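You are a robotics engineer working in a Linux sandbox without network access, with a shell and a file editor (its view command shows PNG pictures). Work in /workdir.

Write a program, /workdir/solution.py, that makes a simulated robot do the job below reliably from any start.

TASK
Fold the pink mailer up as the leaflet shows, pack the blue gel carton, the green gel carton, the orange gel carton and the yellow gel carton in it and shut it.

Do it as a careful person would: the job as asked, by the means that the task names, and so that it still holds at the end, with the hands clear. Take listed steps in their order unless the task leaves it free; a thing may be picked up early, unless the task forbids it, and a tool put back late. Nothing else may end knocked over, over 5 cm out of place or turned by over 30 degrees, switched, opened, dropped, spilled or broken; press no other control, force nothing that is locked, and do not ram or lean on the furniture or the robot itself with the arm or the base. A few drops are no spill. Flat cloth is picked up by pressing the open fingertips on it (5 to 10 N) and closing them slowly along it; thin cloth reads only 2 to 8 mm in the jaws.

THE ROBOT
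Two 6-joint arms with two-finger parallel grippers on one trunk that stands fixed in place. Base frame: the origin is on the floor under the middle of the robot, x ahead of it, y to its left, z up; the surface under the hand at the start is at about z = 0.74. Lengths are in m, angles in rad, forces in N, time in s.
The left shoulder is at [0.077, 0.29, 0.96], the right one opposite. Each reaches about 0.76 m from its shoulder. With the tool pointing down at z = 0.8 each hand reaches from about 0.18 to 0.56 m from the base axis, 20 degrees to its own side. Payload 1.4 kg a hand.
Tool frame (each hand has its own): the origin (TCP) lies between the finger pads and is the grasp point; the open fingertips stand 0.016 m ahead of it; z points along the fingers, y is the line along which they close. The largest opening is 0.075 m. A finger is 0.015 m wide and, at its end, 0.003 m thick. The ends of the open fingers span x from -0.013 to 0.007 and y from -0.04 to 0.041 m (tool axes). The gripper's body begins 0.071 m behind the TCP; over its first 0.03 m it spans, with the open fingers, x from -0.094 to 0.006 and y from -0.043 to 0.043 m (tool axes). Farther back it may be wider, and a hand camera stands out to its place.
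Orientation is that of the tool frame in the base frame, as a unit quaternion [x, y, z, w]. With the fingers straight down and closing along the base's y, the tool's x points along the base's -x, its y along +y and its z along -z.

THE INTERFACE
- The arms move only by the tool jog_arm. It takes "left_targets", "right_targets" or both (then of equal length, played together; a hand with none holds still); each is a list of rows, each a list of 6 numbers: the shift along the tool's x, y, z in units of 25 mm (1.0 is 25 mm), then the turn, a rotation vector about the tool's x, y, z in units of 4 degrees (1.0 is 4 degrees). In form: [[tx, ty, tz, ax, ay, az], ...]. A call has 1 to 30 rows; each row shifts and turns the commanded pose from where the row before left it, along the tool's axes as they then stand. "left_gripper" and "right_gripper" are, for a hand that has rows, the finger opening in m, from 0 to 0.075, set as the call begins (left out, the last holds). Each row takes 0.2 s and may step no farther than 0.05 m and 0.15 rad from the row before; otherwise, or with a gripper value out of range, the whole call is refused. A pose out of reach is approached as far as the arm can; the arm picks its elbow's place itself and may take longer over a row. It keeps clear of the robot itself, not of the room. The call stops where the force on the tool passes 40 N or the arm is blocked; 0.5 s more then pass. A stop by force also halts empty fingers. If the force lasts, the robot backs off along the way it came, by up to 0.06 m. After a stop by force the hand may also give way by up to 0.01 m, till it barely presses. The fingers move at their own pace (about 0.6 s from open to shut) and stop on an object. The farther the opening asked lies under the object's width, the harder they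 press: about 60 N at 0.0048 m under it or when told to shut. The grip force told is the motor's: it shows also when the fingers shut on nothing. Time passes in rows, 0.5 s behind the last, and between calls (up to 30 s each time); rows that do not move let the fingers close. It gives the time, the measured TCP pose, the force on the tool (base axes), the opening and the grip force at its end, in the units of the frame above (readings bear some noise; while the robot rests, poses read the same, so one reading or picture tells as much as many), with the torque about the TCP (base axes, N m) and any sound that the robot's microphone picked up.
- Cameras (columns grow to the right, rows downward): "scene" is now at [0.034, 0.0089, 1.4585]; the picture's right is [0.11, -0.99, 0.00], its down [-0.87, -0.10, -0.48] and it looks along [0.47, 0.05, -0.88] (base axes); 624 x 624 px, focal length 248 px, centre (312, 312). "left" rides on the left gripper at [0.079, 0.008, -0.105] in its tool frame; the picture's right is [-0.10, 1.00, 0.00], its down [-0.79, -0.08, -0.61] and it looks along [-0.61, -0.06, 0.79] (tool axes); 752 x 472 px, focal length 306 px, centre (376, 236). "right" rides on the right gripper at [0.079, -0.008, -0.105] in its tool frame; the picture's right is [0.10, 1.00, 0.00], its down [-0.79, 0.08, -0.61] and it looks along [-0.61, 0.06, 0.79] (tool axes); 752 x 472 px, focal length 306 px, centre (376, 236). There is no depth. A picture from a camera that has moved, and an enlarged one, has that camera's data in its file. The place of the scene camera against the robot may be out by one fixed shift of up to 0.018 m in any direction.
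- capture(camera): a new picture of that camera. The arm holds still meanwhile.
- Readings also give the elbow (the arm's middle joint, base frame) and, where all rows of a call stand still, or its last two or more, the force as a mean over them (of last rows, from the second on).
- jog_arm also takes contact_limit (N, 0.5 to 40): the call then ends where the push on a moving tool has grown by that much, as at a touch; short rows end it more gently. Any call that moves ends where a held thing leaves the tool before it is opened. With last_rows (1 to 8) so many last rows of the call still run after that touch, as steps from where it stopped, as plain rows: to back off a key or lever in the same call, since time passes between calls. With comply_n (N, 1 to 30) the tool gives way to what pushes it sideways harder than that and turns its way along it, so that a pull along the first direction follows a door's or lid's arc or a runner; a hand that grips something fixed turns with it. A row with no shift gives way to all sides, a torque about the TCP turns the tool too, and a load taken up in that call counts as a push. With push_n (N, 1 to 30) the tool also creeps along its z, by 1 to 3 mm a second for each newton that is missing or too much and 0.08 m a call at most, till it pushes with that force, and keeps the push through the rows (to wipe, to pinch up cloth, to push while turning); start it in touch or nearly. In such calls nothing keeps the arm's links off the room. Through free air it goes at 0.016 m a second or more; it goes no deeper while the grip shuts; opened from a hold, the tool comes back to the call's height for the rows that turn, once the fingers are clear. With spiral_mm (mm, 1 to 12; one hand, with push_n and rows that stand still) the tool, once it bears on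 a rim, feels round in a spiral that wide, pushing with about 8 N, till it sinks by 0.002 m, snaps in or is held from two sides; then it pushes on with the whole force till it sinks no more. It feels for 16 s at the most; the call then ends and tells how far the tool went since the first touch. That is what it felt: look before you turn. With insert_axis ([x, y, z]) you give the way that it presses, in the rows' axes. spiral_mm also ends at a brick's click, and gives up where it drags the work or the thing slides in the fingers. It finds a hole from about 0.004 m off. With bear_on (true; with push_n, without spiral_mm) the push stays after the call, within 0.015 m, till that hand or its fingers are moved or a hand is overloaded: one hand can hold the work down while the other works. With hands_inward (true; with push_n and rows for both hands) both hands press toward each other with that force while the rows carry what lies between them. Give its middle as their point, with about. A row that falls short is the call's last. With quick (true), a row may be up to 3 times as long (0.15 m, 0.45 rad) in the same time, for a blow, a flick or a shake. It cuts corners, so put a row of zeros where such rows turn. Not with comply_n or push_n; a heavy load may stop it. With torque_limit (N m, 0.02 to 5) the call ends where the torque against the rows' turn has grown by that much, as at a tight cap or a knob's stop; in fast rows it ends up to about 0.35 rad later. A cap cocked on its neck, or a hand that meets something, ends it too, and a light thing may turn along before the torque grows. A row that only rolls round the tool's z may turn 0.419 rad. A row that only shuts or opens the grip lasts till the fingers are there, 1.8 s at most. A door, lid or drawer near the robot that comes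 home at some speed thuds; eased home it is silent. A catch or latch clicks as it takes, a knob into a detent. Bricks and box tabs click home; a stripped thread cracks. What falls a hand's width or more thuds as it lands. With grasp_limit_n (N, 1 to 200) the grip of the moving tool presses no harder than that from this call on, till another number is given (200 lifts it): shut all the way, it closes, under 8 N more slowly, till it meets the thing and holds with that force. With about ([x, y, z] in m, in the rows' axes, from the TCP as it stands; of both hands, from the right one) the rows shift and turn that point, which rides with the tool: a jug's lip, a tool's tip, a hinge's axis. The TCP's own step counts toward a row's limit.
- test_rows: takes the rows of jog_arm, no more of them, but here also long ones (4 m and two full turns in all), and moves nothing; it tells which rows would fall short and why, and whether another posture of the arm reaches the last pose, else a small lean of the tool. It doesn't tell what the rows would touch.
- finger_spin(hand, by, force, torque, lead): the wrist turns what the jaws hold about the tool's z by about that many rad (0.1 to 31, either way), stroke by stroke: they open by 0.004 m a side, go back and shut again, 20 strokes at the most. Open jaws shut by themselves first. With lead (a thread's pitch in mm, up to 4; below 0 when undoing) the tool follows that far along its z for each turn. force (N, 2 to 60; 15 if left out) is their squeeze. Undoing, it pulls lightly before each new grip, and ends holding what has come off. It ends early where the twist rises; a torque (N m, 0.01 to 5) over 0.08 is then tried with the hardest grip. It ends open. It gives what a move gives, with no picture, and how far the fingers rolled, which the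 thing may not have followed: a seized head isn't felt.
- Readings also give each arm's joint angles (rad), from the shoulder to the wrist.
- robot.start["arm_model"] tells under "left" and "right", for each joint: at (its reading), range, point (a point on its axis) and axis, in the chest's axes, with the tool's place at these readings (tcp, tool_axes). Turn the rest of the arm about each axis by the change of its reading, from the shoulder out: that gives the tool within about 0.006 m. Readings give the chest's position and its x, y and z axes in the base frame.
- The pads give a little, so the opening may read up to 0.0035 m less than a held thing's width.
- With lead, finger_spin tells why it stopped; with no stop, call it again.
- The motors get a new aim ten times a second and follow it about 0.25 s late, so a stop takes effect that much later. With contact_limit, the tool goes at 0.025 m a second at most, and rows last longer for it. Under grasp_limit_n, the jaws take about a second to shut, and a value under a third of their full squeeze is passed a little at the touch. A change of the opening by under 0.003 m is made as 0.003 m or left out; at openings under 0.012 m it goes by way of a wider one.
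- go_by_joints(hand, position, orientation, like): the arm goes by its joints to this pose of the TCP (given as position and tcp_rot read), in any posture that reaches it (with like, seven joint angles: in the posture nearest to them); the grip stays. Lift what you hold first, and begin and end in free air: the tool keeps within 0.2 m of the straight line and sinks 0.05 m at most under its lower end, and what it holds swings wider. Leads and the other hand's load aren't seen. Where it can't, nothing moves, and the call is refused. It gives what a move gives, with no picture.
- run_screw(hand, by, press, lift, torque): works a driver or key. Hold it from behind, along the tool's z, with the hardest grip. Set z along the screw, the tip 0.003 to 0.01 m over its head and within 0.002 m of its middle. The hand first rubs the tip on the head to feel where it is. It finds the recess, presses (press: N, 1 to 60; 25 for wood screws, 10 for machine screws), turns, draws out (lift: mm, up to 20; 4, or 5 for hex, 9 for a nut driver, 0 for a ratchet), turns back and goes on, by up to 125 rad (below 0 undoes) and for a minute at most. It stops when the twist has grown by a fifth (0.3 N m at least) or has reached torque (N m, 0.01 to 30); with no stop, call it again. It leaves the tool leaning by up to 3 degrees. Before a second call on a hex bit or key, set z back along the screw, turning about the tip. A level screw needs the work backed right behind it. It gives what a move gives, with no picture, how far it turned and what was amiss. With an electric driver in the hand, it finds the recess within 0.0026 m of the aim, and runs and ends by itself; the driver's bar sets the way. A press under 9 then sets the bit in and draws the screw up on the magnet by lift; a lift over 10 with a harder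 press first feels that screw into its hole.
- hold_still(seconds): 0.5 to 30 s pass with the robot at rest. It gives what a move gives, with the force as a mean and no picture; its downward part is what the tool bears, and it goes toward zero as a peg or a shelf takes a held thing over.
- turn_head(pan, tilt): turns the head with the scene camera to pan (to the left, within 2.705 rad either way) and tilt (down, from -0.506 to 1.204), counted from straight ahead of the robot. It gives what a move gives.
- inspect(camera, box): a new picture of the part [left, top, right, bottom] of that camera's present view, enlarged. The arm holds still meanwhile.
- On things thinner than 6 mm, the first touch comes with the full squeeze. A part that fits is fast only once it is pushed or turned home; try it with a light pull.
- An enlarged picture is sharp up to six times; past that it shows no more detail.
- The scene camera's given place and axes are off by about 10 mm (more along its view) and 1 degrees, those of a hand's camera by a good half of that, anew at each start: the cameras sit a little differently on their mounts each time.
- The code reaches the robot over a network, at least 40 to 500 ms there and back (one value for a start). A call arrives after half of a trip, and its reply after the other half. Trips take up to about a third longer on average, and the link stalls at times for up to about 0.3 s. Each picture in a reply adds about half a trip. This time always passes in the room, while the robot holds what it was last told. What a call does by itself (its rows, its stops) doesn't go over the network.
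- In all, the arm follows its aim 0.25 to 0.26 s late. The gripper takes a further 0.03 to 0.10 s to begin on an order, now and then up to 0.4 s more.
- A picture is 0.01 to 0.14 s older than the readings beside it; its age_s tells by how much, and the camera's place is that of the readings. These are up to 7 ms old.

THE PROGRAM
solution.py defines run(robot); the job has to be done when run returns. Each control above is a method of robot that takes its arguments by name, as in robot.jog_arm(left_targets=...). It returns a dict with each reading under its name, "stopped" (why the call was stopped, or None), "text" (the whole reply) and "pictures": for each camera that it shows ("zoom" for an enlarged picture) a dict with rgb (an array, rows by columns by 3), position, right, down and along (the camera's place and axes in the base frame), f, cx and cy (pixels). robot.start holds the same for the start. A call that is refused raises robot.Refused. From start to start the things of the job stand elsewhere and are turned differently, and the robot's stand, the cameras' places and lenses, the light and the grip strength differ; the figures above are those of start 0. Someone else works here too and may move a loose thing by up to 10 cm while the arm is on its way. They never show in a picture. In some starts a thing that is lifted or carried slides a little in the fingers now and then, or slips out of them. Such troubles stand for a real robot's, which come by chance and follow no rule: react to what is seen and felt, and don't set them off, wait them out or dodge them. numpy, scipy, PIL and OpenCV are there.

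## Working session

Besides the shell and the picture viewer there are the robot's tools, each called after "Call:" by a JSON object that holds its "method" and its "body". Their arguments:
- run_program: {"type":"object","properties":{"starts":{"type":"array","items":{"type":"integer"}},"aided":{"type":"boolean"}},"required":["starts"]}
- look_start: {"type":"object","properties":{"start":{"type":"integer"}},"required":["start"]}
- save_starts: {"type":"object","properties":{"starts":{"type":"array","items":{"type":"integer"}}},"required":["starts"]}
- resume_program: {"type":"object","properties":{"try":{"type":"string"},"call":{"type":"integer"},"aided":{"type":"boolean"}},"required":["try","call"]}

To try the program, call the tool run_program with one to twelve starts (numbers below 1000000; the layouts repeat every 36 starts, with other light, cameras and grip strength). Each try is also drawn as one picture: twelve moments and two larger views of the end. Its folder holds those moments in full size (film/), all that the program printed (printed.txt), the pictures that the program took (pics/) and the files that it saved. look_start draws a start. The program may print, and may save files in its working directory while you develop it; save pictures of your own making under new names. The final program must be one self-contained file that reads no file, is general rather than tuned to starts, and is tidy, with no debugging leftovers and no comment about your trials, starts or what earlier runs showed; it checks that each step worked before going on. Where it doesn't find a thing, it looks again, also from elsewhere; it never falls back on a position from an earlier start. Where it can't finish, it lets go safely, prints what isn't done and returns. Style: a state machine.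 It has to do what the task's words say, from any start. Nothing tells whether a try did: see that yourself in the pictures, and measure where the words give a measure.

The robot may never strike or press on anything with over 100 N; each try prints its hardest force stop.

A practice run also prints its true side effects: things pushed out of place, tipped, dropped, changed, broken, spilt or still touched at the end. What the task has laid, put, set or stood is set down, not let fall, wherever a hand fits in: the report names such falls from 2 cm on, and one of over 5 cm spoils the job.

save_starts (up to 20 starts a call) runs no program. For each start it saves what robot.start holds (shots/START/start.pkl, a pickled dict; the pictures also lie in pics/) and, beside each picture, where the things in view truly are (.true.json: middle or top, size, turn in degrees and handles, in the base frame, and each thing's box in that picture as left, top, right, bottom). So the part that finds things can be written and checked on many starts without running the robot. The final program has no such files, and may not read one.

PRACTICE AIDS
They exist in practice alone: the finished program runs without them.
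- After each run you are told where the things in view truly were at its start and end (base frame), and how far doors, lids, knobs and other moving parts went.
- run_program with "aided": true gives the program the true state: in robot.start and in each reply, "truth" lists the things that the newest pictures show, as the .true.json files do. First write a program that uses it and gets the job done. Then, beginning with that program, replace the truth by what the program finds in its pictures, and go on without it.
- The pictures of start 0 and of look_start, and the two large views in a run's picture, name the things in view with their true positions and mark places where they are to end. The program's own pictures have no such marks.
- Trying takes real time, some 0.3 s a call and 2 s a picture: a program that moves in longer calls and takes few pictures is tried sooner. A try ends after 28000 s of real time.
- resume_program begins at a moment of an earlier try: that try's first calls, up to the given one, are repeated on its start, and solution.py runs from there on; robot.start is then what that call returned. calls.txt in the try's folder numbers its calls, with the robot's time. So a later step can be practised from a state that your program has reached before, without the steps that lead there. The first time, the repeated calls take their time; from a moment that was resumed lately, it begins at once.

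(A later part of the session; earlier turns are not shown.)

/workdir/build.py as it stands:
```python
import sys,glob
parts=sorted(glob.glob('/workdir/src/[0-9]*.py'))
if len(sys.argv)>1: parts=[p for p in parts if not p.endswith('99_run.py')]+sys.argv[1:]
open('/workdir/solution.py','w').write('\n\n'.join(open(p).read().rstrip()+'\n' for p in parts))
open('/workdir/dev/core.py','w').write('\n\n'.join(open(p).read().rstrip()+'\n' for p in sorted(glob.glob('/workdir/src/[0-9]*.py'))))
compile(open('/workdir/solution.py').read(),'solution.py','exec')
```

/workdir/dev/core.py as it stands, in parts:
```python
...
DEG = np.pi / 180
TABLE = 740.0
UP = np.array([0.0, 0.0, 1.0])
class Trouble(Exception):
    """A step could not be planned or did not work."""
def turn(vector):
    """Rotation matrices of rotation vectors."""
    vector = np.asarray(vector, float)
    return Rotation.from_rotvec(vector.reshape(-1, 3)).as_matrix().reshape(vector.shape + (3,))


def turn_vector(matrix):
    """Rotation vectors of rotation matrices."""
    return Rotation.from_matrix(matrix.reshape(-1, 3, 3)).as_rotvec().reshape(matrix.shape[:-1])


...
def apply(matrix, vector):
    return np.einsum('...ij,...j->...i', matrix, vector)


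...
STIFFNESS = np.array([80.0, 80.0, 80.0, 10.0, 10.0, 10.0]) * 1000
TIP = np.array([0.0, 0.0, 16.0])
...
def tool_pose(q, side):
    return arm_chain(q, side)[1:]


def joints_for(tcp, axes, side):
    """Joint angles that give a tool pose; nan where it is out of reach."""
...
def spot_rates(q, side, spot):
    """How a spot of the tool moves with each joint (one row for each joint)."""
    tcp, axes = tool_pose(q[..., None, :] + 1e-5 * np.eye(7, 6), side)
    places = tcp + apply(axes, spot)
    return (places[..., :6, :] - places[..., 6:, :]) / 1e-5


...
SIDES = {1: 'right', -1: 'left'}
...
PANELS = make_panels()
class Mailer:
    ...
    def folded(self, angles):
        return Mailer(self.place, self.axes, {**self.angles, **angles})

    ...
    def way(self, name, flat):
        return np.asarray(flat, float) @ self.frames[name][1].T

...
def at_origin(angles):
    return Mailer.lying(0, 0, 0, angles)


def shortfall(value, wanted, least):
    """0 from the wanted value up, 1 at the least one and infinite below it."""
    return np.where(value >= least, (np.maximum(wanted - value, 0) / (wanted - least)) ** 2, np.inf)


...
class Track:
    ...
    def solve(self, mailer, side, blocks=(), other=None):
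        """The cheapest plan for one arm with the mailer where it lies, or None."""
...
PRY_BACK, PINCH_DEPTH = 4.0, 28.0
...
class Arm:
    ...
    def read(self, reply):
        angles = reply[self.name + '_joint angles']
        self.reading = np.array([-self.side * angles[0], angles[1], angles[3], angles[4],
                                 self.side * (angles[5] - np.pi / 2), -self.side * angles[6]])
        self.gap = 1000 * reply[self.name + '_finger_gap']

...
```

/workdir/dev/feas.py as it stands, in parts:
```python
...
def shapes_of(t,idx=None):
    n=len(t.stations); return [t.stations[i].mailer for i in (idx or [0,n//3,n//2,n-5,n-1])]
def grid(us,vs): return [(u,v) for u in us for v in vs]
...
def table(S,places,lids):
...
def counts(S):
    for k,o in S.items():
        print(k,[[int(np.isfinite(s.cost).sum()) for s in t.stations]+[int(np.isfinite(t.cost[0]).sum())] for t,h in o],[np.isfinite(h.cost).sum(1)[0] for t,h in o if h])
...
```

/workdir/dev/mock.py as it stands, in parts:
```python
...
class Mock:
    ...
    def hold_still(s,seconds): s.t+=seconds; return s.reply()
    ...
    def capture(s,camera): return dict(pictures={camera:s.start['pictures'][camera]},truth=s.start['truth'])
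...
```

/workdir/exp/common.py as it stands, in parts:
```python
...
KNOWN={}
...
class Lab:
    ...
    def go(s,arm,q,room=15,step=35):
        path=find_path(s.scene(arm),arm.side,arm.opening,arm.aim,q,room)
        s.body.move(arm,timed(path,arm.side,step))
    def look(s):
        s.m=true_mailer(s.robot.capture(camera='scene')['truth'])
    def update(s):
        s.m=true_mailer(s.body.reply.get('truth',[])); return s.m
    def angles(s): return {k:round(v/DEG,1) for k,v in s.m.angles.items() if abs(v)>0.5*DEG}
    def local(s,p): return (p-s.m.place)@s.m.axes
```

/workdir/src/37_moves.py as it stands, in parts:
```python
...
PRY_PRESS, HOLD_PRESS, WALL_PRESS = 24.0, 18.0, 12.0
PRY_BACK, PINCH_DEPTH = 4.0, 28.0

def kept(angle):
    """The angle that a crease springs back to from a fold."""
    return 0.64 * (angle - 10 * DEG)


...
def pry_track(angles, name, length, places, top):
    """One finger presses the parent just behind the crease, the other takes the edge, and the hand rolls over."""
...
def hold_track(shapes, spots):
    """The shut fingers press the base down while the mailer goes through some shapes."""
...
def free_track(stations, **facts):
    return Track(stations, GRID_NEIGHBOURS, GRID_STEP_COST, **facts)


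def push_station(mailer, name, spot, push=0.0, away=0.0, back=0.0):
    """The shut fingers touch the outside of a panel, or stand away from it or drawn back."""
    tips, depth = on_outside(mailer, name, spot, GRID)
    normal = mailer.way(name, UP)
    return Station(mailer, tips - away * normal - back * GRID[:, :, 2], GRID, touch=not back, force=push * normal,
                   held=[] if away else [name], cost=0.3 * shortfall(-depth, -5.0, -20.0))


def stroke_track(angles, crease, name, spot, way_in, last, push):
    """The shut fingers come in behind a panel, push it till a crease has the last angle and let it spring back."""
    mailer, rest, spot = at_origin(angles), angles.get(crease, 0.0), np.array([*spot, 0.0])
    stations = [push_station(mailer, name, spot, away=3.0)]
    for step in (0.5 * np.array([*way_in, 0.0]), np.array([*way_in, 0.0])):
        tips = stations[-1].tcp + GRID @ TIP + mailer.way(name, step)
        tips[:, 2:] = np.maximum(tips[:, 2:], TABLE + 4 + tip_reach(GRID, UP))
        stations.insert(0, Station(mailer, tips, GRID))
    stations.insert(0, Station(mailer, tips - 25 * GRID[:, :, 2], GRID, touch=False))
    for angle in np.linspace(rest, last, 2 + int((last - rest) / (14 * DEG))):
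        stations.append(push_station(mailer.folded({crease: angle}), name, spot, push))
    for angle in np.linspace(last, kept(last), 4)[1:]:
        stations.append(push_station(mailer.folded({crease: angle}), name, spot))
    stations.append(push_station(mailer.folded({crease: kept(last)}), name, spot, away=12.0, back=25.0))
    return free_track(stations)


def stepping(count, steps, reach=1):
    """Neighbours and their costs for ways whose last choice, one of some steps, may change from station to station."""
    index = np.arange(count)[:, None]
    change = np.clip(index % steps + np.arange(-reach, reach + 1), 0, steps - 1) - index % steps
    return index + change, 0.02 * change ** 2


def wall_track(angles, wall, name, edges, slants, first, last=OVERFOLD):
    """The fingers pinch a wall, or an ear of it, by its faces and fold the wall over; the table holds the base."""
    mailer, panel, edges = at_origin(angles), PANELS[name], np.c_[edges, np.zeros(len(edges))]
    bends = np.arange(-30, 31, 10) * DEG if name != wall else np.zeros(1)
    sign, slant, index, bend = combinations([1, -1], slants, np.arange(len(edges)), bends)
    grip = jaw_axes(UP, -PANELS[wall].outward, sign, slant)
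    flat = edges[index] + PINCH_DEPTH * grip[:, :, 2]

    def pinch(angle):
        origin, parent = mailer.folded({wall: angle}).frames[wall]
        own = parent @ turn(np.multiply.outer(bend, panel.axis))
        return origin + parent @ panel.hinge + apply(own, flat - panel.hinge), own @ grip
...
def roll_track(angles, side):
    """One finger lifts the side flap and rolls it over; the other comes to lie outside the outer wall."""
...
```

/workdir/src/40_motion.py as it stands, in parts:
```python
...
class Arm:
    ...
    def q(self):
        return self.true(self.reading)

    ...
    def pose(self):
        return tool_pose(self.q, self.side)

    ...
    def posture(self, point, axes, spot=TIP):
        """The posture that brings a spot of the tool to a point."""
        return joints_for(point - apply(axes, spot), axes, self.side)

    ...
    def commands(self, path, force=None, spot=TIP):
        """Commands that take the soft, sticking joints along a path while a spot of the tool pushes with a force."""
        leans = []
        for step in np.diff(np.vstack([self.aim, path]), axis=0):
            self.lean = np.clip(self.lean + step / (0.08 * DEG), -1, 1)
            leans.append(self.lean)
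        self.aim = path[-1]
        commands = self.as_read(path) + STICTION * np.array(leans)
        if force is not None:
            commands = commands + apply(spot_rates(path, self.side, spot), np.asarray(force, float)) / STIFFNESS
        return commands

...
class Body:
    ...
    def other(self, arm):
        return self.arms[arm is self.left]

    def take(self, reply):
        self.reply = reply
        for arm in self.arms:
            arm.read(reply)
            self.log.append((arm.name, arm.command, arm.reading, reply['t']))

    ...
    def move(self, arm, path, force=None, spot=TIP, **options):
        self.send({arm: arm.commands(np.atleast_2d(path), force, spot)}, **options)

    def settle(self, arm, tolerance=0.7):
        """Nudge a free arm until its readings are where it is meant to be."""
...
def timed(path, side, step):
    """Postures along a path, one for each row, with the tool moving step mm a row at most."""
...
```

```bash
cd /workdir && python3 - <<'E'
p='/workdir/src/37_moves.py'; s=open(p).read()
a=s.index('def stroke_track'); b=s.index('def stepping')
s=s[:a]+'''def stroke_track(angles, name, spot, last, push):
    """The shut fingers come in behind a standing panel, push it over and let it spring back."""
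    mailer, rest, spot = at_origin(angles), angles.get(name, 0.0), np.array([*spot, 0.0])
    stations = [push_station(mailer, name, spot, away=14.0, back=25.0), push_station(mailer, name, spot, away=5.0)]
    for angle in np.linspace(rest, last, 2 + int((last - rest) / (14 * DEG))):
        stations.append(push_station(mailer.folded({name: angle}), name, spot, push))
    for angle in np.linspace(last, kept(last), 4)[1:]:
        stations.append(push_station(mailer.folded({name: angle}), name, spot))
    stations.append(push_station(mailer.folded({name: kept(last)}), name, spot, away=10.0, back=25.0))
    return free_track(stations)


'''+s[b:]
s=s.replace("cost=0.3 * shortfall(-depth, -5.0, -20.0))","cost=0.3 * shortfall(-depth, -6.0, -14.0))")
s=s.replace("bends = np.arange(-30, 31, 10) * DEG if name != wall else np.zeros(1)","bends = np.arange(-20, 21, 10) * DEG if name != wall else np.zeros(1)")
open(p,'w').write(s)
E
python3 build.py exp/common.py && cat > dev/f2.py <<'E'
from feas import *
import sys
W=float(sys.argv[1])*DEG
S={}
def H(t,spots,idx): return hold_track(shapes_of(t,idx),spots)
EDGE=[(120,126.7),(132,126),(143,125),(155,118),(167,108)]
A={'left wing':W,'right wing':W}
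if W:
  for sd,nm in SIDES.items():
    S['p'+nm+'w']=[(pry_track({},nm+' wing',54,[196.,210,224],55*DEG),None)]
    S['f'+nm+'w']=[(wall_track({nm+' wing':29*DEG},nm+' wing',nm+' wing',[(sd*150.6,v) for v in(190,210,230)],np.arange(-60,61,10)*DEG,60*DEG),None)]
S['pB']=[(pry_track(A,'back',60.6,[-117.,117],55*DEG),None)]
S['B']=[(wall_track({**A,'back':29*DEG},'back',nm+' back ear',[(sd*u,v) for u,v in EDGE],-sd*np.arange(15,76,5)*DEG,60*DEG),None) for sd,nm in SIDES.items()]
A['back']=83*DEG
S['pF']=[(pry_track({},'front',63,[-90.,-60,-30,0,30,60,90],55*DEG),None)]
S['F']=[(wall_track({**A,'front':29*DEG},'front',nm+' front ear',[(sd*u,-v) for u,v in EDGE],sd*np.arange(-30,76,7.5)*DEG,60*DEG),None) for sd,nm in SIDES.items()]+[(wall_track({**A,'front':29*DEG},'front','front',[(u,-129.5) for u in(-80,-40,0,40,80)],np.arange(-60,61,10)*DEG,60*DEG),None)]
A['front']=83*DEG
for e in('left front ear','left back ear','right front ear','right back ear'):
    P=PANELS[e]; t=stroke_track(A,e,np.sign(P.middle[:2])*(150,100),132*DEG,3); S[e]=[(t,H(t,grid([-60,-20,20,60],[-25,0,25]),[0,5,8,11,-1]))]; A[e]=78*DEG
for sd,nm in SIDES.items():
    S['pry '+nm]=[(pry_track({},nm+' inner',60.8,[-10.,10],50*DEG),None)]
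    t=roll_track({**A,nm+' inner':25*DEG},sd); S['roll '+nm]=[(t,H(t,grid([-sd*75,-sd*40,0],[-25,0,25]),[0,11,12,15]))]
counts({k:v[:1] for k,v in S.items()}); table(S,[(400,-70),(350,0),(380,80),(340,150),(300,200)],[-20,0,20,40,60,80])
E
cd dev && python3 f2.py 83
```

```text
prightw [[54, 54, 54, 54, 54, 54, 42, 24, 48, 54, 24]] []
frightw [[66, 24, 24, 66, 72, 72, 72, 72, 60, 54, 72, 72, 72, 72, 78, 24]] []
pleftw [[54, 54, 54, 54, 54, 54, 42, 24, 48, 54, 24]] []
fleftw [[66, 24, 24, 66, 72, 72, 72, 72, 60, 54, 72, 72, 72, 72, 78, 24]] []
pB [[36, 26, 34, 30, 28, 28, 22, 12, 32, 36, 12]] []
B [[362, 105, 85, 190, 167, 143, 153, 162, 160, 148, 160, 152, 136, 182, 377, 62]] []
pF [[126, 126, 126, 126, 126, 126, 98, 56, 112, 126, 56]] []
F [[573, 318, 257, 577, 468, 361, 366, 235, 106, 95, 213, 366, 357, 475, 549, 42]] []
left front ear [[808, 680, 668, 688, 697, 711, 709, 661, 572, 468, 385, 316, 285, 337, 438, 575, 786, 805]] [np.int64(463)]
left back ear [[634, 477, 461, 487, 530, 542, 557, 551, 500, 402, 316, 246, 187, 274, 376, 507, 761, 629]] [np.int64(512)]
right front ear [[808, 680, 668, 688, 697, 711, 709, 661, 572, 468, 385, 316, 285, 337, 438, 575, 786, 805]] [np.int64(402)]
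right back ear [[634, 477, 461, 487, 530, 542, 557, 551, 500, 402, 316, 246, 187, 274, 376, 507, 761, 629]] [np.int64(450)]
pry right [[36, 36, 36, 36, 36, 36, 36, 20, 32, 36, 20]] []
roll right [[474, 396, 236, 212, 400, 277, 300, 402, 53, 43, 10, 0, 0, 0, 0, 0, 0, 169, 0]] [np.int64(292)]
pry left [[36, 36, 36, 36, 36, 36, 36, 20, 32, 36, 20]] []
roll left [[474, 396, 236, 212, 400, 277, 300, 402, 53, 43, 10, 0, 0, 0, 0, 0, 0, 169, 0]] [np.int64(292)]
                       pRw     fRw     pLw     fLw      pB       B      pF       F   LFear   LBear   RFear   RBear    pryR   rollR    pryL   rollL
 400  -70 lid -20     -      0.06R    -       -      0.30R   0.05R   0.31R   0.20L   0.01L   0.06L   0.04R   0.02R    -       -      0.22L    -    1.3s
 400  -70 lid   0     -      0.05R    -       -      0.32L   0.05R    -      0.05L   0.01L   0.01L   0.01R   0.02R   0.21R    -      0.26L    -    1.3s
 400  -70 lid  20    0.40R   0.05R    -      0.13R   0.28L   0.05L   0.25L    -      0.02L   0.02L   0.01R   0.06R   0.22R    -      0.24R    -    1.0s
 400  -70 lid  40     -      0.07R   0.38R   0.05R   0.25L    -      0.26L    -      0.06L   0.04L   0.01R    -      0.23R    -       -       -    1.4s
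 400  -70 lid  60     -       -       -      0.05R    -       -      0.28L    -      0.07L   0.05L   0.02R    -      0.28R    -       -       -    1.5s
 400  -70 lid  80     -       -       -       -       -       -       -       -      0.16R   0.24L   0.04R    -       -       -       -       -    1.7s
 350    0 lid -20     -      0.05R    -      0.05L   0.29R   0.10R   0.27R   0.09L   0.01L   0.02L   0.10R   0.01R    -       -      0.21L    -    1.5s
 350    0 lid   0     -      0.06R    -      0.06L   0.31R   0.04L    -       -      0.01L   0.01L   0.01R   0.01R   0.22R    -      0.22L    -    1.5s
 350    0 lid  20     -      0.05R    -      0.05L   0.29L   0.10L   0.27L   0.09R   0.10L   0.01L   0.01R   0.02R   0.21R    -       -       -    1.6s
 350    0 lid  40     -      0.05R    -      0.07R   0.27L    -      0.26L    -       -      0.07L   0.01R   0.10R   0.22R    -       -       -    1.3s
 350    0 lid  60     -       -       -      0.10R   0.27L    -      0.27L    -       -       -      0.01R    -      0.24R    -       -       -    1.1s
 350    0 lid  80    0.30L    -       -       -       -       -      0.30L    -      0.33R    -      0.05R    -      0.40R    -       -       -    1.6s
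 380   80 lid -20     -      0.07L   0.36L   0.04L   0.28R   0.05R   0.26R    -      0.01L   0.06L   0.04R   0.02R    -       -      0.21L    -    1.4s
 380   80 lid   0     -       -       -      0.04L   0.31L   0.04L    -      0.05R   0.01L   0.02L   0.01R   0.01R   0.29R    -      0.21L    -    1.4s
 380   80 lid  20     -       -       -      0.04L   0.29L   0.07L   0.28L   0.09R   0.04L   0.02L   0.01R   0.04R   0.22R    -       -       -    1.4s
 380   80 lid  40     -       -       -      0.05L   0.27L    -      0.25L    -      0.09L   0.02L   0.01R    -      0.23R    -       -       -    1.3s
 380   80 lid  60    0.44L    -       -      0.17L   0.26L    -      0.26L    -      0.22L   0.15L   0.01R    -      0.28R    -       -       -    1.3s
 380   80 lid  80    0.30L    -       -       -      0.26L    -      0.27L    -      0.07R   0.21L   0.04R    -       -       -       -       -    1.5s
 340  150 lid -20    0.27L   0.04L   0.26L   0.04L   0.32L   0.13R    -      0.19L   0.01L   0.05L   0.19R   0.02R   0.27L    -      0.21L    -    1.7s
 340  150 lid   0    0.28L   0.05L   0.26L   0.04L   0.30R   0.05R    -       -      0.01L   0.03L   0.01R   0.01R    -       -      0.27L    -    1.5s
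 340  150 lid  20    0.30L   0.06L   0.27L   0.04L   0.29L   0.07L   0.42L   0.05R   0.18L   0.02L   0.01R   0.02R   0.23R    -      0.32L    -    1.6s
 340  150 lid  40    0.31L    -      0.36L   0.04L   0.27L    -      0.27L    -       -      0.02L   0.01R    -      0.23R    -       -       -    1.4s
 340  150 lid  60    0.32L    -       -      0.10L   0.26L    -      0.25L    -       -       -      0.01R    -      0.27R    -       -       -    1.3s
 340  150 lid  80    0.32L    -       -       -      0.25L    -      0.26L    -       -       -      0.03R    -      0.32L    -       -       -    1.3s
 300  200 lid -20    0.26L   0.04L   0.26L   0.04L   0.31L    -       -      0.26L   0.01L   0.04L    -      0.04R   0.34L    -      0.27L    -    1.4s
 300  200 lid   0    0.27L   0.04L   0.25L   0.04L   0.32L   0.05R    -       -      0.04L   0.03L   0.05R   0.02R   0.26L    -      0.28L    -    1.6s
 300  200 lid  20    0.28L   0.04L   0.25L   0.04L   0.28L   0.06R    -      0.08R    -      0.02L   0.01R   0.02R   0.26L    -      0.38L    -    1.5s
 300  200 lid  40    0.30L   0.05L   0.25L   0.04L   0.26L    -       -       -       -      0.05L   0.01R   0.16R   0.24R    -       -       -    1.4s
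 300  200 lid  60    0.31L   0.08L   0.39L    -      0.25L    -      0.31L    -       -       -      0.01R    -      0.26R    -       -       -    1.4s
 300  200 lid  80    0.31L    -       -       -      0.25L    -      0.27L    -       -       -      0.03R    -      0.27L    -       -       -    1.4s
```

```bash
cd /workdir && sed -i 's/PRY_BACK, PINCH_DEPTH = 4.0, 28.0/PRY_BACK, PINCH_DEPTH = 4.0, 24.0/' src/37_moves.py && python3 build.py exp/common.py && cat > dev/f3.py <<'E'
from feas import *
S={}
EDGE=[(132,126),(143,125),(151,120),(159,116),(167,111)]
for W in (0,33,50,83):
  A={'left wing':W*DEG,'right wing':W*DEG}
  for first in (55,65):
    S[f'B{W}-{first}']=[(wall_track({**A,'back':29*DEG},'back',nm+' back ear',[(sd*u,v) for u,v in EDGE],-sd*np.arange(30,70,2.5)*DEG,first*DEG),None) for sd,nm in SIDES.items()]
for top in(40,48):
  S[f'pL{top}']=[(pry_track({},'left inner',60.8,[-54,-10.,10,54],top*DEG),None)]
  S[f'pF{top}']=[(pry_track({},'front',63,[-90.,-60,-30,0,30,60,90],top*DEG),None)]
counts({k:v[:1] for k,v in S.items() if k[0]=='B'}); table(S,[(400,-70),(380,80),(340,150),(300,200)],[-20,0,20,40,60,80])
E
cd dev && python3 f3.py
```

```text
B0-55 [[435, 135, 88, 122, 93, 94, 120, 128, 117, 103, 125, 122, 93, 160, 605, 14]] []
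B0-65 [[482, 195, 129, 144, 76, 108, 123, 125, 115, 103, 125, 122, 93, 160, 605, 11]] []
B33-55 [[464, 166, 96, 204, 221, 225, 264, 274, 264, 233, 272, 266, 224, 235, 574, 103]] []
B33-65 [[461, 141, 92, 261, 200, 249, 270, 272, 261, 233, 272, 266, 224, 235, 574, 96]] []
B50-55 [[499, 219, 142, 323, 312, 284, 323, 332, 322, 289, 330, 325, 283, 326, 611, 195]] []
B50-65 [[488, 194, 117, 385, 259, 308, 329, 330, 319, 289, 330, 325, 283, 326, 611, 154]] []
B83-55 [[513, 290, 208, 433, 384, 327, 366, 375, 365, 332, 373, 368, 326, 430, 628, 297]] []
B83-65 [[516, 290, 211, 496, 302, 351, 372, 373, 362, 332, 373, 368, 326, 430, 628, 287]] []
                     B0-55   B0-65  B33-55  B33-65  B50-55  B50-65  B83-55  B83-65    pL40    pF40    pL48    pF48
 400  -70 lid -20    0.22R   0.22R   0.05R   0.05R   0.05R   0.05R   0.05R   0.05R   0.13L   0.13R   0.20L   0.22R 0.4s
 400  -70 lid   0    0.22L   0.22L   0.06L   0.05L   0.05L   0.04R   0.05L   0.04R   0.14L   0.22R   0.23L    -    0.7s
 400  -70 lid  20    0.22L   0.23L   0.06L   0.06L   0.05L   0.06L   0.04L   0.04L   0.14R   0.13L   0.22R   0.20L 0.4s
 400  -70 lid  40     -       -       -       -       -       -      0.08L   0.07L   0.14R   0.13L    -      0.21L 0.4s
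 400  -70 lid  60     -       -       -       -       -       -       -       -      0.36L   0.16L    -      0.22L 0.6s
 400  -70 lid  80     -       -       -       -       -       -       -       -       -      0.14R    -      0.28R 1.0s
 380   80 lid -20    0.22R   0.23R   0.06R   0.06R   0.05R   0.06R   0.04R   0.04R   0.12L   0.14R   0.19L   0.21R 0.4s
 380   80 lid   0    0.20L   0.22R   0.06R   0.05R   0.05R   0.04L   0.05R   0.04L   0.12L   0.18L   0.19L   0.38L 0.7s
 380   80 lid  20    0.23L   0.24L   0.06L   0.06L   0.06L   0.06L   0.06L   0.06L   0.13L   0.13L   0.20L   0.20L 0.4s
 380   80 lid  40     -       -       -       -       -       -       -       -      0.21L   0.12L    -      0.19L 0.2s
 380   80 lid  60     -       -       -       -       -       -       -       -      0.25L   0.13L   0.44L   0.20L 0.2s
 380   80 lid  80     -       -       -       -       -       -       -       -       -      0.13L    -      0.21L 0.1s
 340  150 lid -20    0.27R   0.28R   0.14R   0.15R   0.14R   0.14R   0.12R   0.13R   0.12L   0.19L   0.19L   0.44L 0.5s
 340  150 lid   0    0.18L   0.21L   0.06R   0.06R   0.05R   0.05L   0.05R   0.04R   0.12L   0.32L   0.19L    -    0.7s
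 340  150 lid  20    0.17L   0.19L   0.07L   0.06L   0.06L   0.06L   0.06L   0.06L   0.12L   0.13L   0.29L   0.20L 0.5s
 340  150 lid  40     -       -       -       -       -       -       -       -      0.22L   0.13L   0.35L   0.20L 0.1s
 340  150 lid  60     -       -       -       -       -       -       -       -       -      0.12L    -      0.20L 0.1s
 340  150 lid  80     -       -       -       -       -       -       -       -       -      0.13L    -      0.20L 0.1s
 300  200 lid -20     -       -       -       -       -       -       -       -      0.12L   0.19L   0.20L   0.47L 0.5s
 300  200 lid   0    0.20L   0.22L   0.06R   0.06R   0.05R   0.05L   0.05R   0.04R   0.12L    -      0.22L    -    0.7s
 300  200 lid  20     -      0.22R    -      0.06R   0.11R   0.06R   0.08R   0.06R   0.16L   0.20L   0.27L    -    0.7s
 300  200 lid  40     -       -       -       -       -       -       -       -      0.58L   0.13L    -      0.36L 0.3s
 300  200 lid  60     -       -       -       -       -       -       -       -       -      0.12L    -      0.23L 0.1s
 300  200 lid  80     -       -       -       -       -       -       -       -       -      0.12L    -      0.20L 0.1s
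```

```bash
cd /workdir
python3 - <<'E'
p='/workdir/src/40_motion.py'; s=open(p).read()
s=s.replace("""            commands = commands + apply(spot_rates(path, self.side, spot), np.asarray(force, float)) / STIFFNESS""","""            rates = spot_rates(path, self.side, np.reshape(spot, (-1, 1, 3)))
            commands = commands + apply(rates, np.asarray(force, float)) / STIFFNESS""")
s+='''

def straight(corners, side, step, turn_step=3 * DEG):
    """Postures, one for each row, that take the fingertips along straight lines through some postures.

    Also gives for each how many corners lie behind it.
    """
    tcp, axes = tool_pose(np.asarray(corners), side)
    tips, turns = tcp + axes @ TIP, turn_vector(np.swapaxes(axes[:-1], 1, 2) @ axes[1:])
    rows = np.maximum(np.linalg.norm(np.diff(tips, axis=0), axis=1) / step, np.linalg.norm(turns, axis=1) / turn_step)
    clock = np.r_[0, np.cumsum(rows + 1e-6)]
    progress = np.interp(np.linspace(0, clock[-1], int(clock[-1]) + 2)[1:], clock, np.arange(len(tips)))
    k = np.minimum(progress.astype(int), len(turns) - 1)
    share = (progress - k)[:, None]
    axes = axes[k] @ turn(turns[k] * share)
    path = joints_for(tips[k] + share * (tips[k + 1] - tips[k]) - axes @ TIP, axes, side)
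    return np.where(np.isnan(path), np.asarray(corners)[k + 1], path), progress


def between(values, progress):
    values = np.asarray(values, float)
    return np.stack([np.interp(progress, np.arange(len(values)), column) for column in values.T], -1)
'''
open(p,'w').write(s)
E
cat > exp/pry.py <<'E'
def pick(lab,tracks):
    ps=[t.solve(lab.m,a.side,lab.props) for t in tracks for a in lab.body.arms]
    ps=[p for p in ps if p]
    if not ps: raise Trouble('no plan')
    p=min(ps,key=lambda p:p.cost); arm=lab.body.arms[p.side<0]; lab.leave(lab.body.other(arm))
    return p,arm
def pry(lab,name,length,places,top=45,press=24,squeeze=20,speed=3.0,dwell=5,verbose=False):
    b=lab.body; m=lab.m; P=PANELS[name]
    plan,arm=pick(lab,[pry_track(m.angles,name,length,places,top*DEG)])
    T=plan.track; w=plan.ways[0]; sg=T.facts['sign'][w]; width=T.facts['width']
    out=m.way(P.parent,P.outward); ax=m.way(P.parent,P.axis)
    tcp,R0=tool_pose(plan.q[2],arm.side); A=np.array([0,-sg*width/2,16.]); pivot=tcp+R0@A
    print('pry',name,arm.name,'sg',sg,'lean',round(np.arcsin(R0[:,2]@ax)/DEG),'at',lab.local(pivot))
    def say(tag):
        lab.update(); r=b.reply; a=np.array([0,-sg*arm.gap/2,16]); B=a*(1,-1,1); loc=lambda p:np.array([(p-pivot)@out-PRY_BACK,(p-pivot)@ax,p[2]-TABLE])
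        print(f' {tag:6s} t {r["t"]:.0f} gap {arm.gap:.1f} A',loc(arm.point(a)),'roll %.0f'%(np.arcsin(sg*arm.pose[1][2,1])/DEG),'F',np.array(r[arm.name+'_wrist_force'])@np.c_[out,ax,UP],round(lab.m.angles[name]/DEG,1))
    arm.opening=T.stations[0].gap; lab.go(arm,plan.q[0]); b.move(arm,timed(plan.q[:2],arm.side,8)); b.settle(arm)
    q0=plan.q[2]; mid=TIP
    b.move(arm,[q0]*3,-UP*4,mid)
    arm.opening=width-1; b.move(arm,[q0]*2,-UP*4,mid)
    b.move(arm,[q0]*4,-UP*press*np.array([[.4],[.7],[1],[1]]),A*0.7+mid*0.3)
    arm.opening=0; b.move(arm,[q0]*4,-UP*press,A*0.7+mid*0.3,grasp_limit_n=squeeze); say('shut')
    rolls=np.linspace(0,top+2.6,int(top/speed)+1)*DEG
    qs=arm.posture(pivot,turn(np.multiply.outer(rolls,ax))@R0,A)
    b.move(arm,qs,-UP*press,A)
    b.take(lab.robot.hold_still(seconds=dwell)); say('held')
    arm.opening=75; b.move(arm,[arm.aim]*5,-UP*press*np.array([[1],[.7],[.4],[.2],[0]]),A,grasp_limit_n=200)
    b.move(arm,straight([arm.aim,plan.q[-1]],arm.side,10)[0]); say('off')
EDGE=[(132,126),(143,125),(151,120),(159,116),(167,111)]
def wall_tracks(m,wall):
    if wall=='back': return [wall_track(m.angles,'back',nm+' back ear',[(sd*u,v) for u,v in EDGE],-sd*np.arange(40,70,2.5)*DEG,55*DEG) for sd,nm in SIDES.items()]
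    return [wall_track(m.angles,'front',nm+' front ear',[(sd*u,-v) for u,v in EDGE],sd*np.arange(-30,76,7.5)*DEG,55*DEG) for sd,nm in SIDES.items()]+[wall_track(m.angles,'front','front',[(u,-129.5) for u in(-80,-40,0,40,80)],np.arange(-60,61,10)*DEG,55*DEG)]
def fold_wall(lab,wall,press=12):
    b=lab.body; m=lab.m; plan,arm=pick(lab,wall_tracks(m,wall)); q=plan.q; S=plan.track.stations; P=PANELS[wall]
    tcp,R=tool_pose(q,arm.side); tips=lab.local(tcp+R@TIP); ax=m.way('base',P.axis); out=m.way('base',P.outward)
    print('fold',wall,arm.name,'cost %.2f'%plan.cost,'tip',tips[6],'z',R[6][:,2]@m.axes*10,'bends',plan.ways%5)
    def say(tag):
        lab.update(); r=b.reply; t,Rr=tool_pose(arm.aim,arm.side)
        print(f' {tag:6s} t {r["t"]:.0f} gap {arm.gap:.1f} lag',(arm.point()-t-Rr@TIP)@np.c_[out,ax,UP],'rot',turn_vector(arm.pose[1]@Rr.T)@np.c_[out,ax,UP]/DEG,'F',np.array(r[arm.name+'_wrist_force'])@np.c_[out,ax,UP],lab.angles(),(np.array(KNOWN['pink mailer']['centre'])*1000-m.place)@np.c_[out,ax,UP],round((lab.m.heading-m.heading)/DEG))
    arm.opening=48; lab.go(arm,q[0]); b.move(arm,straight(q[:3],arm.side,6)[0]); b.settle(arm); say('at')
    arm.opening=0; b.move(arm,[q[2]]*4); say('shut')
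    def leg(k0,k1,f0=1,f1=1):
        path,pr=straight(q[k0:k1+1],arm.side,4,2.5*DEG); th=between([[s.mailer.angles[wall]] for s in S[k0:k1+1]],pr)
        F=press*(f0+(f1-f0)*pr/(k1-k0))[:,None]
        M=14.7*np.maximum(th/DEG-(kept(th)/DEG if k0<9 else 83),0)
        point=m.point('base',P.hinge+(np.clip(tips[6][0],-90,90),0,0))-out*np.minimum(M/press,110)
        t,Rr=tool_pose(path,arm.side); spot=apply(np.swapaxes(Rr,1,2),point-t)
        b.move(arm,path,-UP*F,spot)
    leg(2,3,0,1); say('first')
    for k in(3,5,7): leg(k,k+2); say('fold %.0f'%(S[k+2].mailer.angles[wall]/DEG))
    b.take(lab.robot.hold_still(seconds=8)); say('held'); lab.robot.capture(camera='scene')
    leg(9,11); leg(11,12,1,0); say('back')
    arm.opening=30; b.move(arm,[q[12]]*2); b.move(arm,straight(q[12:],arm.side,8)[0]); say('off')
E
cat >> exp/common.py <<'E'
    def leave(s,arm):
        if abs(arm.aim-s.park[arm]).max()>0.05: s.go(arm,s.park[arm])
    def clear(s):
        for arm in s.body.arms: s.leave(arm)
        s.look(); print('  seen',s.m.place,'lid %.1f'%(s.m.heading/DEG+90),s.angles())
E
cat > exp/a.py <<'E'
def run(robot):
    lab=Lab(robot); b=lab.body; lab.clear()
    pry(lab,'front',63,[-90.,-60,-30,0,30,60,90],48)
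    pry(lab,'back',60.6,[-117.,117],55)
    pry(lab,'left inner',60.8,[-54,-10.,10,54],42); pry(lab,'right inner',60.8,[-54,-10.,10,54],42); lab.clear()
    if 'Mock' in str(robot): lab.m=lab.m.folded({'front':25*DEG,'back':29*DEG})
    fold_wall(lab,'front'); lab.clear()
    if 'Mock' in str(robot): lab.m=lab.m.folded({'front':83*DEG,'back':29*DEG})
    fold_wall(lab,'back'); lab.clear()
E
python3 build.py exp/common.py exp/pry.py exp/a.py && python3 dev/mock.py 7 | grep -v '^ [a-z]' | cut -c1-150
```

```text
  seen [401.8 -69.  741.4] lid 18.5 {}
pry front left sg -1 lean -15 at [-90.  -62.5   2.8]
pry back left sg 1 lean 22 at [-117.    62.5    3.5]
pry left inner right sg 1 lean 8 at [-174.1  -10.     2.1]
pry right inner right sg -1 lean -15 at [174.1 -54.    2.8]
  seen [401.8 -69.  741.4] lid 18.5 {}Traceback (most recent call last):
  File "/workdir/dev/mock.py", line 37, in <module>
    t=time.time(); r=Mock(int(n)); runpy.run_path('/workdir/solution.py')['run'](r); print('start',n,'sim',round(r.t),'calls',r.calls,'cpu',round(time.time()-t,1))
                                   ~~~~~~~~~~~~~~~~~~~~~~~~~~~~~~~~~~~~~~~~~~~~~^^^
  File "/workdir/solution.py", line 1050, in run
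    fold_wall(lab,'front'); lab.clear()
    ~~~~~~~~~^^^^^^^^^^^^^
  File "/workdir/solution.py", line 1022, in fold_wall
    b=lab.body; m=lab.m; plan,arm=pick(lab,wall_tracks(m,wall)); q=plan.q; S=plan.track.stations; P=PANELS[wall]
                                  ~~~~^^^^^^^^^^^^^^^^^^^^^^^^^
  File "/workdir/solution.py", line 992, in pick
    if not ps: raise Trouble('no plan')
               ^^^^^^^^^^^^^^^^^^^^^^^^
<run_path>.Trouble: no plan
```

```bash
cd /workdir && python3 - <<'E'
p='/workdir/exp/pry.py'; s=open(p).read()
a=s.index('def wall_tracks'); b=s.index('def fold_wall')
s=s[:a]+'''def wall_tracks(m,wall):
    T=[]
    for first in(55*DEG,70*DEG):
        if wall=='back': T+=[wall_track(m.angles,'back',nm+' back ear',[(sd*u,v) for u,v in EDGE],-sd*np.arange(40,70,2.5)*DEG,first) for sd,nm in SIDES.items()]
        else: T+=[wall_track(m.angles,'front',nm+' front ear',[(sd*u,-v) for u,v in EDGE],sd*np.arange(-30,76,7.5)*DEG,first) for sd,nm in SIDES.items()]+[wall_track(m.angles,'front','front',[(u,-129.5) for u in(-80,-40,0,40,80)],np.arange(-60,61,10)*DEG,first)]
    return T
'''+s[b:]
open(p,'w').write(s)
E
sed -i "s/    pry(lab,'left inner'.*/    lab.clear()/" exp/a.py
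python3 build.py exp/common.py exp/pry.py exp/a.py && python3 dev/mock.py 7 | grep -v '^ [a-z]' | cut -c1-150
```

```text
  seen [401.8 -69.  741.4] lid 18.5 {}
pry front left sg -1 lean -15 at [-90.  -62.5   2.8]
pry back left sg 1 lean 22 at [-117.    62.5    3.5]
  seen [401.8 -69.  741.4] lid 18.5 {}
fold front left cost 0.03 tip [ 12.  -55.6  40.8] z [ 5.  -2.2 -8.4] bends [2 2 2 2 2 2 2 2 2 2 2 2 2 2 2]
  seen [401.8 -69.  741.4] lid 18.5 {}
fold back left cost 0.22 tip [-146.1   69.6   32.3] z [ 8.3 -0.8 -5.5] bends [4 4 4 4 3 2 1 0 0 0 0 1 2 3 3]
  seen [401.8 -69.  741.4] lid 18.5 {}
start 7 sim 149 calls 51 cpu 1.6
```

Call:
{"method": "run_program", "body": {"starts": [7], "aided": true}}

```text
start 7: the program crashed; ended at 72 s after 30 calls; force stops 1, the hardest at 40 N; side effects: none; picture: runs/022_start7/film.png
truly, at the start (base frame, m): pink mailer middle [0.402, -0.069, 0.741], turned -71.0 degrees; blue gel carton middle [0.419, -0.454, 0.766], turned -90.0 degrees; pink mailer inside top [0.406, -0.068, 0.743], turned -71.0 degrees; green gel carton middle [0.489, -0.457, 0.766], turned -95.0 degrees; orange gel carton middle [0.559, -0.461, 0.766], turned -92.0 degrees; yellow gel carton middle [0.629, -0.465, 0.766], turned -96.0 degrees; pink mailer front wall middle [0.309, -0.1, 0.741], turned to 0.0 degrees (shut 90.0, open 0.0); pink mailer left front ear middle [0.267, 0.028, 0.741], turned to -0.0 degrees (shut 90.0, open 0.0); pink mailer left outer wall middle [0.357, 0.064, 0.741], turned to 0.0 degrees (shut 90.0, open 0.0); pink mailer left wall top middle [0.346, 0.097, 0.741], turned to 0.0 degrees (shut 90.0, open 0.0); pink mailer left inner wall middle [0.335, 0.129, 0.741], turned to 0.0 degrees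 (shut 90.0, open 0.0); pink mailer right front ear middle [0.353, -0.227, 0.741], turned to -0.0 degrees (shut 90.0, open 0.0); pink mailer back wall middle [0.495, -0.038, 0.741], turned to -0.0 degrees (shut 90.0, open 0.0); pink mailer left back ear middle [0.451, 0.09, 0.741], turned to 0.0 degrees (shut 90.0, open 0.0); pink mailer right outer wall middle [0.446, -0.202, 0.741], turned to 0.0 degrees (shut 90.0, open 0.0); pink mailer right wall top middle [0.458, -0.235, 0.741], turned to 0.0 degrees (shut 90.0, open 0.0)
truly, at the end (base frame, m): pink mailer middle [0.409, -0.069, 0.742], turned -72.0 degrees; blue gel carton middle [0.419, -0.454, 0.766], turned -90.0 degrees; pink mailer inside top [0.413, -0.068, 0.743], turned -72.0 degrees; green gel carton middle [0.489, -0.457, 0.766], turned -95.0 degrees; orange gel carton middle [0.559, -0.461, 0.766], turned -92.0 degrees; yellow gel carton middle [0.629, -0.465, 0.766], turned -96.0 degrees; pink mailer left back ear middle [0.459, 0.089, 0.742], turned to 0.4 degrees (shut 90.0, open 0.0); pink mailer left outer wall middle [0.365, 0.064, 0.742], turned to -0.0 degrees (shut 90.0, open 0.0); pink mailer left wall top middle [0.354, 0.097, 0.742], turned to 1.1 degrees (shut 90.0, open 0.0); pink mailer left inner wall middle [0.343, 0.13, 0.742], turned to -0.0 degrees (shut 90.0, open 0.0); pink mailer back wall middle [0.502, -0.038, 0.742], turned to 0.0 degrees (shut 90.0, open 0.0); pink mailer lid middle [0.594, -0.008, 0.742], turned to -0.0 degrees (shut 90.0, open 0.0); pink mailer left front ear middle [0.278, 0.029, 0.755], turned to 0.8 degrees (shut 90.0, open 0.0); pink mailer front wall middle [0.319, -0.099, 0.755], turned to 25.0 degrees (shut 90.0, open 0.0); pink mailer tuck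 flap middle [0.682, 0.021, 0.742], turned to 0.4 degrees (shut 90.0, open 0.0); pink mailer right back ear middle [0.543, -0.167, 0.742], turned to 0.2 degrees (shut 90.0, open 0.0)
truly, parts that move: pink mailer front wall turns from 90 (shut) to 0 (open) degrees: 0 at the start, 0 to 49.5 on the way, 25 at the end; pink mailer left front ear turns from 90 (shut) to 0 (open) degrees: -0 at the start, -0 to 0.8 on the way, 0.8 at the end; pink mailer left outer wall turns from 90 (shut) to 0 (open) degrees: 0 at the start, 0 to 0 on the way, -0 at the end; pink mailer left wall top turns from 90 (shut) to 0 (open) degrees: 0 at the start, 0 to 1.1 on the way, 1.1 at the end; pink mailer left inner wall turns from 90 (shut) to 0 (open) degrees: 0 at the start, 0 to 0 on the way, -0 at the end; pink mailer right front ear turns from 90 (shut) to 0 (open) degrees: -0 at the start, -0 to -0 on the way, 0 at the end; pink mailer back wall turns from 90 (shut) to 0 (open) degrees: -0 at the start, -0 to -0 on the way, 0 at the end; pink mailer left back ear turns from 90 (shut) to 0 (open) degrees: 0 at the start, 0 to 0.4 on the way, 0.4 at the end
  seen [402.  -69.  741.4] lid 19.0 {}
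pry front left sg -1 lean -15 at [-90.  -62.5   2.8]
 shut   t 36 gap 58.5 A [6.4 4.4 0.8] roll -1 F [ 2.   3.  26.6] 0.7
 held   t 46 gap 58.5 A [-1.5  2.5  0.5] roll 47 F [ 3.9  1.6 23.3] 49.5
 off    t 50 gap 74.9 A [-30.5  -0.5  27.8] roll 48 F [7.6 6.4 2.7] 25.1
pry back left sg 1 lean 22 at [-117.    62.5    3.5]
 shut   t 69 gap 54.7 A [ 1.7 -6.3 -1.4] roll -2 F [ 0.2  0.1 22.4] -0.0
Traceback (most recent call last):
  File "solution.py", line 1050, in run
    pry(lab,'back',60.6,[-117.,117],55)
    ~~~^^^^^^^^^^^^^^^^^^^^^^^^^^^^^^^^
  File "solution.py", line 1013, in pry
    b.move(arm,qs,-UP*press,A)
    ~~~~~~^^^^^^^^^^^^^^^^^^^^
  File "solution.py", line 871, in move
    self.send({arm: arm.commands(np.atleast_2d(path), force, spot)}, **options)
    ~~~~~~~~~^^^^^^^^^^^^^^^^^^^^^^^^^^^^^^^^^^^^^^^^^^^^^^^^^^^^^^^^^^^^^^^^^^
  File "solution.py", line 904, in send
    raise Trouble(f"the arm was stopped: {self.reply['stopped'] or self.reply['text']}")
<run_path>.Trouble: the arm was stopped: stopped in row 9 (left hand): the force on the tool passed its limit at 40 N (the readings are from after the stop); the commanded pose is now the measured one
```

```bash
cd /workdir; cat runs/$(ls runs | tail -1)/printed.txt | cut -c1-200 | head -22
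```

```text
  seen [402.  -69.  741.4] lid 19.0 {}
pry front left sg -1 lean -15 at [-90.  -62.5   2.8]
 shut   t 36 gap 58.5 A [6.4 4.4 0.8] roll -1 F [ 2.   3.  26.6] 0.7
 held   t 46 gap 58.5 A [-1.5  2.5  0.5] roll 47 F [ 3.9  1.6 23.3] 49.5
 off    t 50 gap 74.9 A [-30.5  -0.5  27.8] roll 48 F [7.6 6.4 2.7] 25.1
pry back left sg 1 lean 22 at [-117.    62.5    3.5]
 shut   t 69 gap 54.7 A [ 1.7 -6.3 -1.4] roll -2 F [ 0.2  0.1 22.4] -0.0
Traceback (most recent call last):
  File "solution.py", line 1050, in run
    pry(lab,'back',60.6,[-117.,117],55)
    ~~~^^^^^^^^^^^^^^^^^^^^^^^^^^^^^^^^
  File "solution.py", line 1013, in pry
    b.move(arm,qs,-UP*press,A)
    ~~~~~~^^^^^^^^^^^^^^^^^^^^
  File "solution.py", line 871, in move
    self.send({arm: arm.commands(np.atleast_2d(path), force, spot)}, **options)
    ~~~~~~~~~^^^^^^^^^^^^^^^^^^^^^^^^^^^^^^^^^^^^^^^^^^^^^^^^^^^^^^^^^^^^^^^^^^
  File "solution.py", line 904, in send
```

View /workdir/runs/022_start7/film.png

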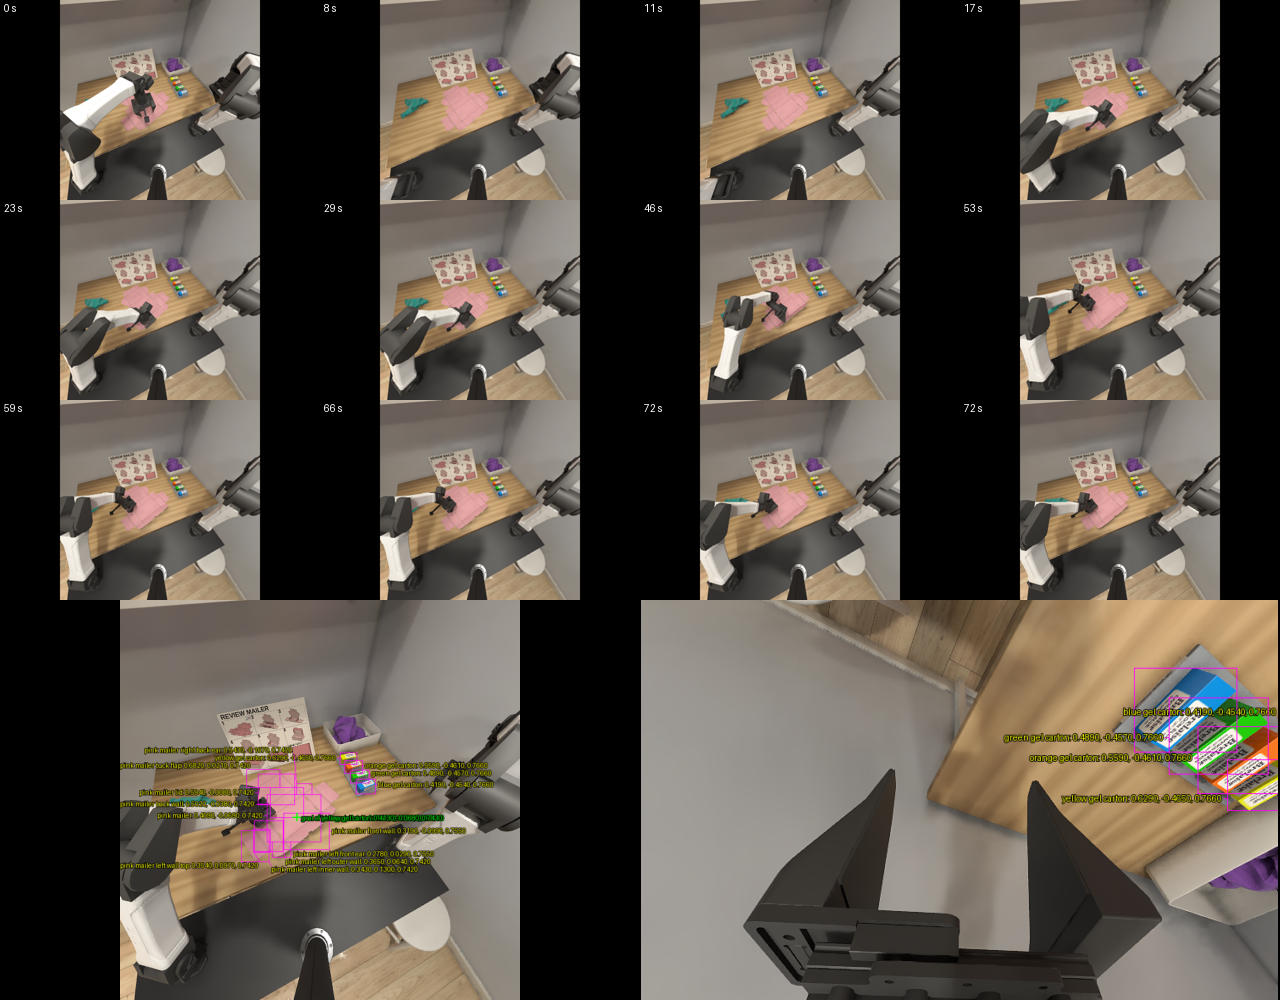

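```bash
cd /workdir; tail -8 runs/022_start7/calls.txt; ls runs/022_start7
```

```text
23 58.1 s jog_arm
24 59.4 s jog_arm
25 60.8 s jog_arm
26 62.5 s jog_arm
27 64.1 s jog_arm
28 66.0 s jog_arm
29 69.2 s jog_arm
30 72.0 s jog_arm
calls.txt
film
film.png
pics
printed.txt
solution.py
```

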